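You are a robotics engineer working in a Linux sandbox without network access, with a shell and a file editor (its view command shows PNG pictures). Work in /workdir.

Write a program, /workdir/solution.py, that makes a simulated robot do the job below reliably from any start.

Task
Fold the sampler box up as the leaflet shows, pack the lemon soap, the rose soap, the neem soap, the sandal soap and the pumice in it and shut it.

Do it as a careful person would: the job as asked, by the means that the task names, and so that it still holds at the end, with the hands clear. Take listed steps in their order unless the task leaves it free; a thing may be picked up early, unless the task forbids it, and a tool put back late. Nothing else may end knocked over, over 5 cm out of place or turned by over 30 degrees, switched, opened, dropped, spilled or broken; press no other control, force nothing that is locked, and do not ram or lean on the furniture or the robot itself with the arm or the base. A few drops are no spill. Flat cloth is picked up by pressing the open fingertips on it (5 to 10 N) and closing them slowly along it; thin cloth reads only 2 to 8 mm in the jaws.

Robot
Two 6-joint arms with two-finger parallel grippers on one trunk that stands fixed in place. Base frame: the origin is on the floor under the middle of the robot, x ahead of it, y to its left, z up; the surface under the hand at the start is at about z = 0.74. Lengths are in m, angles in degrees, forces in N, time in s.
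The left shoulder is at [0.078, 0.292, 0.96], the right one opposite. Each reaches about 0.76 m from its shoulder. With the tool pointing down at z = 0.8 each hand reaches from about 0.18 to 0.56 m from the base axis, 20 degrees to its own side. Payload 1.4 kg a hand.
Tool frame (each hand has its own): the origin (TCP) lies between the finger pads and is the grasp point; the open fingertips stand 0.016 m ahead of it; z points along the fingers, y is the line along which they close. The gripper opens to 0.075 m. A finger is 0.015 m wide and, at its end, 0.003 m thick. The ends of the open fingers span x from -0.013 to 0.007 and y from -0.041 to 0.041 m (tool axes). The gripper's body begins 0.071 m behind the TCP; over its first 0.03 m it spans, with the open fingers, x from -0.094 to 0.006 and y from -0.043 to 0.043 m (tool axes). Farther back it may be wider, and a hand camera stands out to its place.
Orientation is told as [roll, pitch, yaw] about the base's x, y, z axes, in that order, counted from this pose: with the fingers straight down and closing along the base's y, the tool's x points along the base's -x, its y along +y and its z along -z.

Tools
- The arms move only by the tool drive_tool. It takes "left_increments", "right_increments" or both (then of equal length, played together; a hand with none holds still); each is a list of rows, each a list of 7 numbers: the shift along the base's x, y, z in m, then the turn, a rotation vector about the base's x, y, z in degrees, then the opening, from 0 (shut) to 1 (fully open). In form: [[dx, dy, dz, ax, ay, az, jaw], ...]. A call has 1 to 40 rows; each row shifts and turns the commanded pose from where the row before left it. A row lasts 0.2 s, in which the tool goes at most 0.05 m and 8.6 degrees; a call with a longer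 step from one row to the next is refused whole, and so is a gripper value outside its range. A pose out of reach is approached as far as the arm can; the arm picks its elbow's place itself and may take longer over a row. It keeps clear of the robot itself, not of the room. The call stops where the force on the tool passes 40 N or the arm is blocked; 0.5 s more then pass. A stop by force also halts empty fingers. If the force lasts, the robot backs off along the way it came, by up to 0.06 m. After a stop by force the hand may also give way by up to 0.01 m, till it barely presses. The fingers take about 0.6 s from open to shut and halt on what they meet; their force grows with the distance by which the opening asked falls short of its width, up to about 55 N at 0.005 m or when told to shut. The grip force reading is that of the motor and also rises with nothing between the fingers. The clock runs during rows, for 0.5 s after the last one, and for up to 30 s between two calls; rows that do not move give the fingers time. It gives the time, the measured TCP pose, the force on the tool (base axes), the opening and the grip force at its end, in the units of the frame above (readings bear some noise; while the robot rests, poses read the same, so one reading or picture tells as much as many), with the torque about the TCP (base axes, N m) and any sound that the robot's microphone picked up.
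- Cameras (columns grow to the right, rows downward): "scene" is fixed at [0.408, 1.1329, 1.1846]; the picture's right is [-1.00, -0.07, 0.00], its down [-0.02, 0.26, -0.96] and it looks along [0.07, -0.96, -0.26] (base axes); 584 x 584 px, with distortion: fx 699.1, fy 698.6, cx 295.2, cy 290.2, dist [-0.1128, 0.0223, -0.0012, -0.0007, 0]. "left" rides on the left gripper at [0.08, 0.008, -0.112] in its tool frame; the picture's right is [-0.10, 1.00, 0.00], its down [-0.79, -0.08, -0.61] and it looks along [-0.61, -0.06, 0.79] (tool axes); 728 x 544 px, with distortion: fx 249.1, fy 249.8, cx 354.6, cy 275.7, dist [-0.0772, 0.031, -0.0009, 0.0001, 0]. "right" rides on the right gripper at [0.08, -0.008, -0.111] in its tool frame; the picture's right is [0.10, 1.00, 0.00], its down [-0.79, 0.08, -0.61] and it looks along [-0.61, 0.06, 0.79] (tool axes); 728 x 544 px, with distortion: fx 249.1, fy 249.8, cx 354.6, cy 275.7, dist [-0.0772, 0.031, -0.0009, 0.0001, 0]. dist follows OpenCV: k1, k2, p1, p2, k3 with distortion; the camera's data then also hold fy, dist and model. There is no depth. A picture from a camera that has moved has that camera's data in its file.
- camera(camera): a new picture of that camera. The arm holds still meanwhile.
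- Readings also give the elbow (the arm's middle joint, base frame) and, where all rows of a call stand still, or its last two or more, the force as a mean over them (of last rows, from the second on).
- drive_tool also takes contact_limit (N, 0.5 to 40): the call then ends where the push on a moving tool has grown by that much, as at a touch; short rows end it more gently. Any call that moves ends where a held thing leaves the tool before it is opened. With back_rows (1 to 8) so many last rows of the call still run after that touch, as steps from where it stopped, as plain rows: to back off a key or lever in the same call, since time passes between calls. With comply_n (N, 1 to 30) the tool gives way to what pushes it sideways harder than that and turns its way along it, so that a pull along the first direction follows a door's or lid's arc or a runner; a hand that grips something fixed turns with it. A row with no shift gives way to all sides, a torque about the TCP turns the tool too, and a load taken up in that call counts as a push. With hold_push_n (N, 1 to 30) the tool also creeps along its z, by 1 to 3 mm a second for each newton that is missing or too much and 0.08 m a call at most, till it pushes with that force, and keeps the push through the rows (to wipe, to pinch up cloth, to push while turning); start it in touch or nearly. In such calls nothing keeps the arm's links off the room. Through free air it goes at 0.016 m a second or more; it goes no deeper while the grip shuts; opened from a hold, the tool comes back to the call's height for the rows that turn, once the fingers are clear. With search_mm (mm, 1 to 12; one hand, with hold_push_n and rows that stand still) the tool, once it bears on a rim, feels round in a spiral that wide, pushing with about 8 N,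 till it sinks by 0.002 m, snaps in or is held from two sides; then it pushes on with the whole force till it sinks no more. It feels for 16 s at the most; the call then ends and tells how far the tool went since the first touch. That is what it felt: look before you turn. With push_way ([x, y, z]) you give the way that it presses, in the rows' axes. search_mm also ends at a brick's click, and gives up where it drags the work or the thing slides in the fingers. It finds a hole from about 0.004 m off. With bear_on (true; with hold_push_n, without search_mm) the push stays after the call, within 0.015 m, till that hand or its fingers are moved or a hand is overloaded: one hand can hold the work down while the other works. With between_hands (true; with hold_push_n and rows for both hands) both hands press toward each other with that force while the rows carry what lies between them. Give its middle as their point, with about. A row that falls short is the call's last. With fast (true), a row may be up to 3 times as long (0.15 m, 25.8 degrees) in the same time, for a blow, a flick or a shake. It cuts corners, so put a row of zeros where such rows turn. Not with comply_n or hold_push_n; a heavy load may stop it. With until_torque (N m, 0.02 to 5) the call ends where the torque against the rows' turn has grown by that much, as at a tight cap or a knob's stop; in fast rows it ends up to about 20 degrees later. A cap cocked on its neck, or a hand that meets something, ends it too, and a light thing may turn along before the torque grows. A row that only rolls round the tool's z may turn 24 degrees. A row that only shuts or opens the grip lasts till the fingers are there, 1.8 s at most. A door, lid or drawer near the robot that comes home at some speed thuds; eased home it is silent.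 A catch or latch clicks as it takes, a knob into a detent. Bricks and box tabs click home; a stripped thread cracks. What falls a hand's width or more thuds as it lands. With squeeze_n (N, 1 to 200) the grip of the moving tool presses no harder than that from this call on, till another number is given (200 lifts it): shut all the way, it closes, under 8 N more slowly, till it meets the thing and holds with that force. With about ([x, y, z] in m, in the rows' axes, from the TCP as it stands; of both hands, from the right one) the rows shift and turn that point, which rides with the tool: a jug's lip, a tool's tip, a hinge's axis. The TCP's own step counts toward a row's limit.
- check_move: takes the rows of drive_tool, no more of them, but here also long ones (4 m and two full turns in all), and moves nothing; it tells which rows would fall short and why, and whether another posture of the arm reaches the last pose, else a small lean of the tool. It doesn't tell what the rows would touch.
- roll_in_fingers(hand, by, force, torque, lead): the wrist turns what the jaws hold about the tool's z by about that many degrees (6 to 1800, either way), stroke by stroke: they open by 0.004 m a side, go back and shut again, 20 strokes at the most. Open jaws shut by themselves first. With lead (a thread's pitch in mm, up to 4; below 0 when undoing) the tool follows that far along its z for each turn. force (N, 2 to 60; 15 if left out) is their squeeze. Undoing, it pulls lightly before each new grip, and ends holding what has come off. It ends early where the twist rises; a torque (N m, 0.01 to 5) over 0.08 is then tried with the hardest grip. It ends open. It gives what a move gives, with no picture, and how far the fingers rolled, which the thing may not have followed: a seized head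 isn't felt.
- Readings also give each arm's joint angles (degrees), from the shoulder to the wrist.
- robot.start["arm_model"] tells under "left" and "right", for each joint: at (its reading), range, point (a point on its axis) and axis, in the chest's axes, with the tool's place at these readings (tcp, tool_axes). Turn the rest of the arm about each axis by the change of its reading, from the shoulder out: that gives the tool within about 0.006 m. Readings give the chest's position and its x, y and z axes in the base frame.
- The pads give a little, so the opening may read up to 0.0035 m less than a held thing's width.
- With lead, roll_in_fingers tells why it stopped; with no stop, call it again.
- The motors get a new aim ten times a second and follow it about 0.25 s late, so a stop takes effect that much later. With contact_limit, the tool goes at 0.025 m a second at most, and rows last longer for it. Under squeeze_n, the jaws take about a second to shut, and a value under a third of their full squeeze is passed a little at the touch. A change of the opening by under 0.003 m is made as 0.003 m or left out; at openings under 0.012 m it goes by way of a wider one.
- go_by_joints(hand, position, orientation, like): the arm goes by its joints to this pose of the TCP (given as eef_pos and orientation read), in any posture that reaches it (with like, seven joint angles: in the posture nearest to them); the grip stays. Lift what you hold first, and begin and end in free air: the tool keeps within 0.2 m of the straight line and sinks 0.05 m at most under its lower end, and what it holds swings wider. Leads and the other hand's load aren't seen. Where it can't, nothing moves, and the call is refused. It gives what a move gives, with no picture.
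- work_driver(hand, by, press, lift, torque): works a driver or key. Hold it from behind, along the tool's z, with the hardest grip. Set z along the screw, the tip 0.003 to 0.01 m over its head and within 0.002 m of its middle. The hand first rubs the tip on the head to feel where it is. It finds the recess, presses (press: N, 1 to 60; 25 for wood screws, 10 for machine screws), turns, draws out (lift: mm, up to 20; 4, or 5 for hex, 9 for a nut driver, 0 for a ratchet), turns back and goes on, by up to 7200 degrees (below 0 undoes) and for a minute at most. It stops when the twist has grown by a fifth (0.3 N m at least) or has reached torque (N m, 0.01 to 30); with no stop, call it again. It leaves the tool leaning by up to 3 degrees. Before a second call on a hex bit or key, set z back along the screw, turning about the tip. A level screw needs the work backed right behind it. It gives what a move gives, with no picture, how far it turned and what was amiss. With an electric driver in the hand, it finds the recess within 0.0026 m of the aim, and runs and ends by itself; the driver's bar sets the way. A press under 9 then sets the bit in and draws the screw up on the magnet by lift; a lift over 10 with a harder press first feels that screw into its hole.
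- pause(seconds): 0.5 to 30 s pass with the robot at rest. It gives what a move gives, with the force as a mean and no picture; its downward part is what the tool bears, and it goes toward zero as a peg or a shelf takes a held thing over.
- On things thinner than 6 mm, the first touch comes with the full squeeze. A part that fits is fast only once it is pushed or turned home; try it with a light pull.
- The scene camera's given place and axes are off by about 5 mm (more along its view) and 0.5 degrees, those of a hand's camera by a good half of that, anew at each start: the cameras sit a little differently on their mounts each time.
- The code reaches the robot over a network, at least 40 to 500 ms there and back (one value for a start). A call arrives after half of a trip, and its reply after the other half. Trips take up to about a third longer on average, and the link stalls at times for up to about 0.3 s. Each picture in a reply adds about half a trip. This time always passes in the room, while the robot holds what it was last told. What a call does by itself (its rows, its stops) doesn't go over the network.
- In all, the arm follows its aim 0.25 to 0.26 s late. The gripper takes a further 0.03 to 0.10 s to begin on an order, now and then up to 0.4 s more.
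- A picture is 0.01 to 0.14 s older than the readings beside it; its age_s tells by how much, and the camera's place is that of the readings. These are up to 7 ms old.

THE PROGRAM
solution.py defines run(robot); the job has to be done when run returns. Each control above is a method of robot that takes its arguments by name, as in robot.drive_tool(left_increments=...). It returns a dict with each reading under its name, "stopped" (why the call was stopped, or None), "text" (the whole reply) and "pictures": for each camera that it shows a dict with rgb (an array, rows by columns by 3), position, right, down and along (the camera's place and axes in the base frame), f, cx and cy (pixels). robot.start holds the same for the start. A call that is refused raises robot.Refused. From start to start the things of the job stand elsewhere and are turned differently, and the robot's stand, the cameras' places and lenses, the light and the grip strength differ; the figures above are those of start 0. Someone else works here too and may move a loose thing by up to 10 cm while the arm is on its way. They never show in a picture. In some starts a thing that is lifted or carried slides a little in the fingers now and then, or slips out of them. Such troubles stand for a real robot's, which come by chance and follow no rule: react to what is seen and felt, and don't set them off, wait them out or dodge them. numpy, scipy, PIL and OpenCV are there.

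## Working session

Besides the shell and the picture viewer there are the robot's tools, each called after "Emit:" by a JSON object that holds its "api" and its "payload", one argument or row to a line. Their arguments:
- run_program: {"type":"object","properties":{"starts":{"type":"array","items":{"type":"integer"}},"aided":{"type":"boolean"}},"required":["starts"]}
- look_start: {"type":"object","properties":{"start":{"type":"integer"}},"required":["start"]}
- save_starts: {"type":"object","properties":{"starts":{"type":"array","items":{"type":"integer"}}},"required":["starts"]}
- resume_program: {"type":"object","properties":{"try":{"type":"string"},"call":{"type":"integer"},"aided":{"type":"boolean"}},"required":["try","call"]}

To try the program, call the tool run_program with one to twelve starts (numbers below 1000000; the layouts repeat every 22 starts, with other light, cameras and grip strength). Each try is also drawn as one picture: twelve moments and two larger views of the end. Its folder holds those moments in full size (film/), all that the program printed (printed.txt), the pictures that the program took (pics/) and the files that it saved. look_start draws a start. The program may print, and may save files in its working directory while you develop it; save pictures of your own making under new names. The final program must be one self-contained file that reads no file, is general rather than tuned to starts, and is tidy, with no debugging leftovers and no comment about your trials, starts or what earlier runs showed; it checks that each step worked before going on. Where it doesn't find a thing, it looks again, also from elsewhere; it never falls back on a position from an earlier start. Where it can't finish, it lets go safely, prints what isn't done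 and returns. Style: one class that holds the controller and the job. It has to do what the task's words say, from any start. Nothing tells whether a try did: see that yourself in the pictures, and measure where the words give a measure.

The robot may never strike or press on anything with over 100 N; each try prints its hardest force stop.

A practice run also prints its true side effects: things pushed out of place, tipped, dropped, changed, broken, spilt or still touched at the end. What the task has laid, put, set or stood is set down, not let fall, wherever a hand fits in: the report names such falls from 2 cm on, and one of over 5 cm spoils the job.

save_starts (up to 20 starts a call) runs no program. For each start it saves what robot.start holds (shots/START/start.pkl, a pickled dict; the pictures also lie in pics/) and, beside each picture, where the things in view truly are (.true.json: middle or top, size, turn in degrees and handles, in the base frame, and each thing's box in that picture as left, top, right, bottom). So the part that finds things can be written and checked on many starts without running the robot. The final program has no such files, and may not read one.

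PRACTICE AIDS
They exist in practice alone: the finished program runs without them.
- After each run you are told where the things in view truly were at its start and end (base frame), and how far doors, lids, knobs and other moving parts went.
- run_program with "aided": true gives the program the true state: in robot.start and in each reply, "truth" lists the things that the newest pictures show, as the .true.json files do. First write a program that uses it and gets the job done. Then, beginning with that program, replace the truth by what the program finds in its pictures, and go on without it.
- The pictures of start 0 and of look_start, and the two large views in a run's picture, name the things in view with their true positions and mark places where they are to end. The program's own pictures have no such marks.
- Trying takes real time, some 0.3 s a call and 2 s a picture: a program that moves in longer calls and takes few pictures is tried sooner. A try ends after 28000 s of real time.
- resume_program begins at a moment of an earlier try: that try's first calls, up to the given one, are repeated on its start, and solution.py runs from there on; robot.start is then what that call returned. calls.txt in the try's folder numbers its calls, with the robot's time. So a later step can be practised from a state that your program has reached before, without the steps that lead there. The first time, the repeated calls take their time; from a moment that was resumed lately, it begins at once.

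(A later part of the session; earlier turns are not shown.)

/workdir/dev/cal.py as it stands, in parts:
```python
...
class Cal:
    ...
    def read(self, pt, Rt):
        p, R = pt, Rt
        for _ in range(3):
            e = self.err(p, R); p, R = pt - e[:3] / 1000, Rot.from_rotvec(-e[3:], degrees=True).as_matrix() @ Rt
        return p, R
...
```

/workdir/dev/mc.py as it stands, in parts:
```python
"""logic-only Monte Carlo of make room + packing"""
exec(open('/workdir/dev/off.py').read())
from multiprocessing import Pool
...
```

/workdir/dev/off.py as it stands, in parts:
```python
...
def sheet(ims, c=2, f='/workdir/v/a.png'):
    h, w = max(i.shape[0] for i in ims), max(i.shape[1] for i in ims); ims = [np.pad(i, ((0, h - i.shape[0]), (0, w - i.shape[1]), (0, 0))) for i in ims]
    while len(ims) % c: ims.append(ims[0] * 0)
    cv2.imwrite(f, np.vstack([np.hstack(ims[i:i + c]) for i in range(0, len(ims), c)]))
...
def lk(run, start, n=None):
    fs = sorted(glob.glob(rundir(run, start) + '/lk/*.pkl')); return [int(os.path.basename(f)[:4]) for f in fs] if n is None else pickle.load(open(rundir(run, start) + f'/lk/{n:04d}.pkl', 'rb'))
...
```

```bash
cd /workdir; for s in 192 198 195 191 194 196 199 201; do echo $s $(stat -c %y runs/133_start$s/lk/$(ls runs/133_start$s/lk | head -1) | cut -c12-19) $(stat -c %y runs/133_start$s/film.png | cut -c12-19); done
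for s in 201 192; do echo == $s; sed -n '/===== shut/,$p' runs/133_start$s/log.txt | grep -v "park\|TIGHT" | cut -c1-170 | head -32; done
```

```text
192 16:55:51 00:00:00
198 16:55:52 00:00:00
195 16:55:48 00:00:00
191 16:55:25 00:00:00
194 16:55:19 00:00:00
196 16:55:24 00:00:00
199 16:55:52 00:00:00
201 16:55:25 00:00:00
== 201
#578 t1215 ===== shut the lid [378,-54,0 e-2,-0,-0.2] B40(37) L13 P57~ wl101~ wr100
#579 t1217 approach:2<shut_lid:33 l@28,-31,93 w0.0 g38 F-2,0,-1 [378,-54,0] B40 L13 wr100 
#580 t1222 approach:2<shut_lid:33 l@180,111,177 w0.0 g38 F1,-1,1 [378,-54,0] B40 L13 P57 wl101 wr100 
#581 t1222 approach:4<shut_lid:33 LOOK left ok 267/276 s10 0.1s [378,-54,0 e-2,-0,-0.2] B40 L13 P57 wl101 wr100
#582 t1224 shut_lid:35 l@177,11,159 w0.0 g38 F-3,2,0 [378,-54,0] B40 L13 P57 wl101 wr100 
#583 t1229 shut_lid:37 l@10,13,161 w0.0 g38 F0,-0,4 [378,-54,0] B88 L30 P58 wl101 wr100 
#584 t1230 approach:2<shut_lid:40 r@-96,-321,133 w0.0 g29 F0,-0,-1 [378,-54,0] B88 L30 P58 wl101 wr100 
#585 t1232 approach:2<shut_lid:40 r@72,-144,141 w0.0 g28 F-0,0,0 [378,-54,0] B88 L30 P58 wl101 wr100 
#586 t1232 approach:4<shut_lid:40 LOOK right ok 277/278 s39 1.0s [378,-54,0 e-3,+0,-0.9] B88 L30(26) P58 wl101 wr100
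#587 t1237 servo:2<shut_lid:46 l@-46,11,120 w0.0 g38 F-0,-0,2 [370,-52,3] L57 P58 wl101 wr100 
#588 t1238 servo:5<shut_lid:46 l@-48,11,118 w0.0 g38 F1,-1,1 [370,-52,3] L58 P58 wl101 wr100 
#589 t1240 shut_lid:49 r@-7,-46,112 w0.0 g29 F0,-0,0 [370,-52,3] L58 P58 wl101 wr100 
#590 t1242 shut_lid:50 l@-53,12,131 w0.0 g38 F1,0,0 r@-10,-45,106 w0.0 g28 F1,0,1 [370,-52,3] L55 P58 wl101 wr100 
#591 t1244 servo:2<shut_lid:51 r@-12,-45,104 w0.0 g29 F2,-0,1 [370,-52,3] L56 P58 wl101 wr100 
#592 t1244 servo:5<shut_lid:51 r@-11,-49,103 w0.0 g29 F1,1,1 [370,-52,3] L56 P58 wl101 wr100 
#593 t1246 approach:2<shut_lid:54 l@-33,22,132 w61.9 F-1,2,-0 [370,-52,3] L57 P58 wl101 wr100 
#594 t1246 approach:4<shut_lid:54 LOOK left ok 219/229 s33 1.0s [370,-52,3 e-1,+3,-0.5] B90(96) L57(52) P58(61) wl101 wr100
#595 t1248 shut_lid:57 l@-35,22,104 w61.9 F-0,1,1 [370,-52,3] L57 P58 wl101 wr100 
#596 t1250 shut_lid:58 l@-35,22,96 w61.9 F-0,0,1 [370,-52,3] L61 P60 wl101 wr100 
#597 t1252 shut_lid:59 r@89,21,40 w0.0 g28 F-0,-1,0 [370,-52,3] B90 L61 P60 wl101 
#598 t1254 shut_lid:60 r@71,20,39 w0.0 g29 F3,0,-0 [370,-52,3] B90 L61 P60 wl101 
#599 t1256 servo:2<shut_lid:64 l@-26,24,83 w43.0 F-2,-0,1 r@68,20,38 w0.0 g28 F-1,-2,-1 [374,-52,2] B85 L74 P89 wl100 
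#600 t1257 servo:5<shut_lid:64 l@-23,22,86 w42.9 F-3,1,1 r@72,17,40 w0.0 g29 F1,1,-1 [377,-55,1] B85 L73 P89 wl100 
#601 t1260 shut_lid:66 l@-26,17,74 w43.4 F-6,5,13 r@72,19,37 w0.0 g29 F5,-0,0 [379,-56,2] B85 L75 P92 wl100 
#602 t1263 shut_lid:68 l@-27,14,73 w53.0 F-2,3,9 r@73,19,39 w0.0 g29 F-1,-0,-1 [378,-56,2] B85 L75 P90 wl100 
#603 t1264 shut_lid:70 l@-22,9,72 w60.2 F0,3,13 [378,-56,2] B85 L75 P90 wl100 
#604 t1269 shut_lid:71 [378,-56,2] B85 L75 P90 wl100 
#605 t1271 shut_lid:72 r@91,20,39 w0.0 g29 F-2,-1,0 [378,-56,2] B85 L75 P90 wl100 
#606 t1274 shut_lid:73 l@-31,14,79 w60.2 F0,0,3 [374,-55,3] B86 L75 P90 wl100 
#607 t1275 shut_lid:74 l@-42,22,143 w60.2 F-0,0,-1 [374,-55,3] B74 L58 P58 wl100 wr100 
#608 t1276 shut_lid:75 r@92,19,128 w0.0 g29 F2,0,-0 [374,-55,3] B74 L58 P58 wl100 wr100 
#610 t1282 inspect:4<shut_lid:77 l@0,29,111 w74.9 F-1,3,2 [429,-50,-11] L58 P96 wl100 wr100 
== 192
#767 t1522 ===== shut the lid [403,-60,-11 e+4,+3,-0.7] B41(37) L13 P58~ wl100~ wr100
#768 t1525 approach:2<shut_lid:33 l@26,-34,91 w0.0 g38 F1,-0,-0 [403,-60,-11] B41 L13 wr100 
#769 t1529 approach:2<shut_lid:33 l@183,108,180 w0.0 g38 F-1,1,1 [403,-60,-11] B41 L13 P58 wl100 wr100 
#770 t1529 approach:4<shut_lid:33 LOOK left ok 252/256 s13 0.1s [403,-60,-11 e+4,+3,-0.7] B41(38) L13(16) P58 wl100 wr100
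#771 t1531 shut_lid:35 l@177,7,161 w0.0 g37 F3,-1,-0 [403,-60,-11] B41 L13 P58 wl100 wr100 
#772 t1535 shut_lid:37 l@12,9,162 w0.0 g38 F2,-1,2 [403,-60,-11] B88 L28 P58 wl100 wr100 
#773 t1536 approach:2<shut_lid:40 r@-58,-329,133 w0.0 g39 F-0,0,0 [403,-60,-11] B88 L28 P58 wl100 wr100 
#774 t1539 approach:2<shut_lid:40 r@72,-149,139 w0.0 g40 F-1,-0,-0 [403,-60,-11] B88 L28 P58 wl100 wr100 
#775 t1539 approach:4<shut_lid:40 LOOK right ok 270/270 s40 0.9s [403,-60,-11 e+3,+4,-1.0] B88 L28 P58 wl100 wr100
#776 t1543 servo:2<shut_lid:46 l@-45,9,121 w0.0 g38 F1,0,3 [395,-56,-9] L57 P58 wl100 wr100 
#777 t1544 servo:5<shut_lid:46 l@-47,10,121 w0.0 g38 F2,1,1 [395,-56,-9] L57 P58 wl100 wr100 
#778 t1546 shut_lid:49 r@-6,-47,109 w0.0 g39 F1,-0,1 [395,-56,-9] L57 P58 wl100 wr100 
#779 t1547 shut_lid:50 l@-52,10,131 w0.0 g38 F-0,0,-1 r@-9,-47,104 w0.0 g40 F2,-0,0 [395,-56,-9] L56 P58 wl100 wr100 
#780 t1549 servo:2<shut_lid:51 r@-8,-46,103 w0.0 g39 F0,-0,2 [395,-56,-9] L56 P58 wl100 wr100 
#781 t1550 servo:5<shut_lid:51 r@-12,-48,103 w0.0 g40 F1,1,0 [392,-58,-11] L56 P58 wl100 wr100 
#782 t1552 approach:2<shut_lid:54 l@-32,21,131 w61.8 F-1,-1,-0 [392,-58,-11] L56 P58 wl100 wr100 
#783 t1552 approach:4<shut_lid:54 LOOK left ok 215/216 s15 1.8s [392,-58,-11 e+5,+3,-1.2] B88~ L56 P58 wl100 wr100
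#784 t1554 shut_lid:57 l@-32,20,105 w61.8 F-1,0,1 [392,-58,-11] L56 P63 wl100 wr100 
#785 t1556 shut_lid:58 l@-29,18,98 w61.8 F-1,0,5 [392,-58,-11] L57 P76 wl100 wr100 
#786 t1558 shut_lid:59 r@92,16,39 w0.0 g40 F0,-0,1 [392,-58,-11] B90 L57 P75 wl100 
#787 t1559 shut_lid:60 r@74,17,37 w0.0 g39 F3,1,-2 [392,-58,-11] B90 L57 P75 wl100 
#788 t1562 servo:2<shut_lid:64 l@-17,19,89 w40.7 F-3,-0,3 r@68,17,37 w0.0 g39 F0,-2,1 [391,-58,-11] B85 L64 P123 wl100 
#789 t1563 servo:5<shut_lid:64 l@-20,19,88 w40.7 F1,-0,1 r@69,15,39 w0.0 g39 F-2,-1,-0 [391,-57,-12] B86 L64 P121 wl100 
#790 t1566 shut_lid:66 l@-13,17,78 w43.8 F-1,1,6 r@69,17,36 w0.0 g39 F2,-1,0 [391,-57,-12] B84 L67 P128 wl99 
#791 t1568 shut_lid:68 l@-17,15,76 w52.8 F-2,4,12 r@70,16,36 w0.0 g40 F0,1,1 [391,-57,-12] B84 L67 P120 wl99 
#792 t1570 shut_lid:70 l@-18,13,71 w60.5 F-2,4,15 [391,-57,-12] B86 L71 P117 wl99 
#793 t1574 shut_lid:71 [391,-58,-12] B85 L71 P117 wl99 
#794 t1576 shut_lid:72 r@92,17,37 w0.0 g40 F-2,-2,-0 [391,-58,-12] B85 L71 P117 wl99 
#795 t1578 shut_lid:73 l@-29,14,77 w60.5 F1,-1,2 [382,-54,-11] B90 L66 P114 wl99 
#796 t1580 shut_lid:74 l@-38,20,143 w60.3 F-0,0,-1 [381,-53,-11] B77 L53 P72 wl99 wr100 
#797 t1581 shut_lid:75 r@91,16,125 w0.0 g40 F0,-0,-0 [381,-53,-11] B77 L53 P72 wl99 wr100 
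#800 t1587 inspect:4<shut_lid:77 l@5,29,110 w75.0 F-1,0,0 [381,-53,-11] B65 L50 P71 wl99 wr100 
```

```bash
cd /workdir && cat > /tmp/t.py <<'E'
exec(open('/workdir/dev/off.py').read())
import re as _re
ims=[]
def last(st):
    L=open(f'/workdir/runs/133_start{st}/log.txt').read().split('===== shut')[0]
    return int(_re.findall(r'#(\d+) t\d+ \S+ SPOT',L)[-1])
for st,n in ((191,550),(201,0),(192,0),(196,0),(199,0),(198,0)):
    n=n or last(st); d=lk(133,st,n); im=cv2.imdecode(d['png'],1)[:400,100:620].copy(); cv2.putText(im,f'{st} #{n}',(5,25),0,0.8,(0,255,255),2); ims.append(im)
sheet(ims,3)
E
python3 /tmp/t.py
```

```text
(no output)
```

View /workdir/v/a.png

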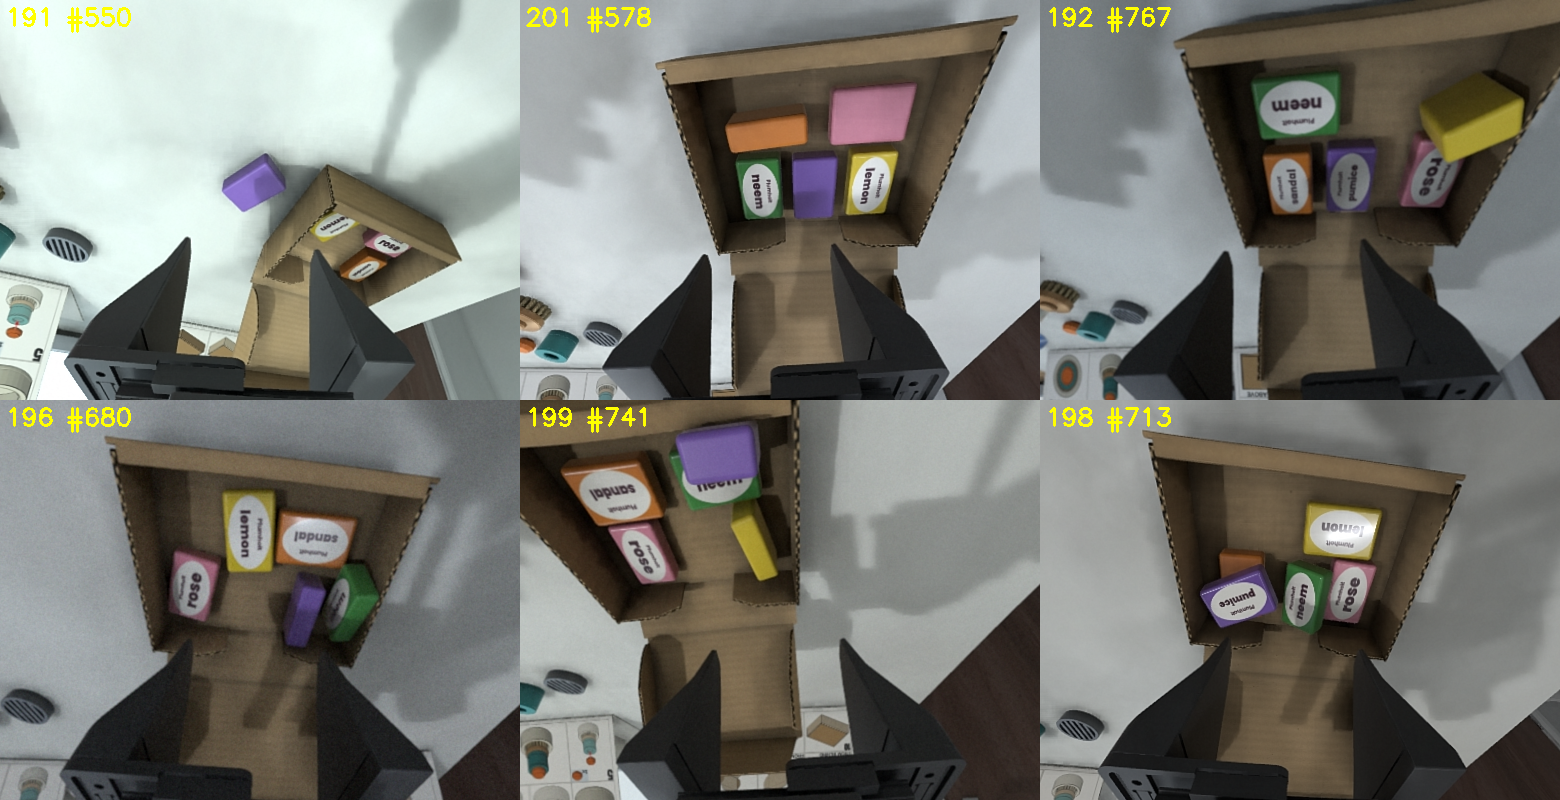

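```bash
cd /workdir && wc -l prog/*.py
```

```text
   321 prog/a_geo.py
   259 prog/b_see.py
   157 prog/c_find.py
   448 prog/d_ctl.py
   454 prog/e_table.py
   256 prog/f_tray.py
   223 prog/g_lid.py
    76 prog/h_job.py
  2194 total
```

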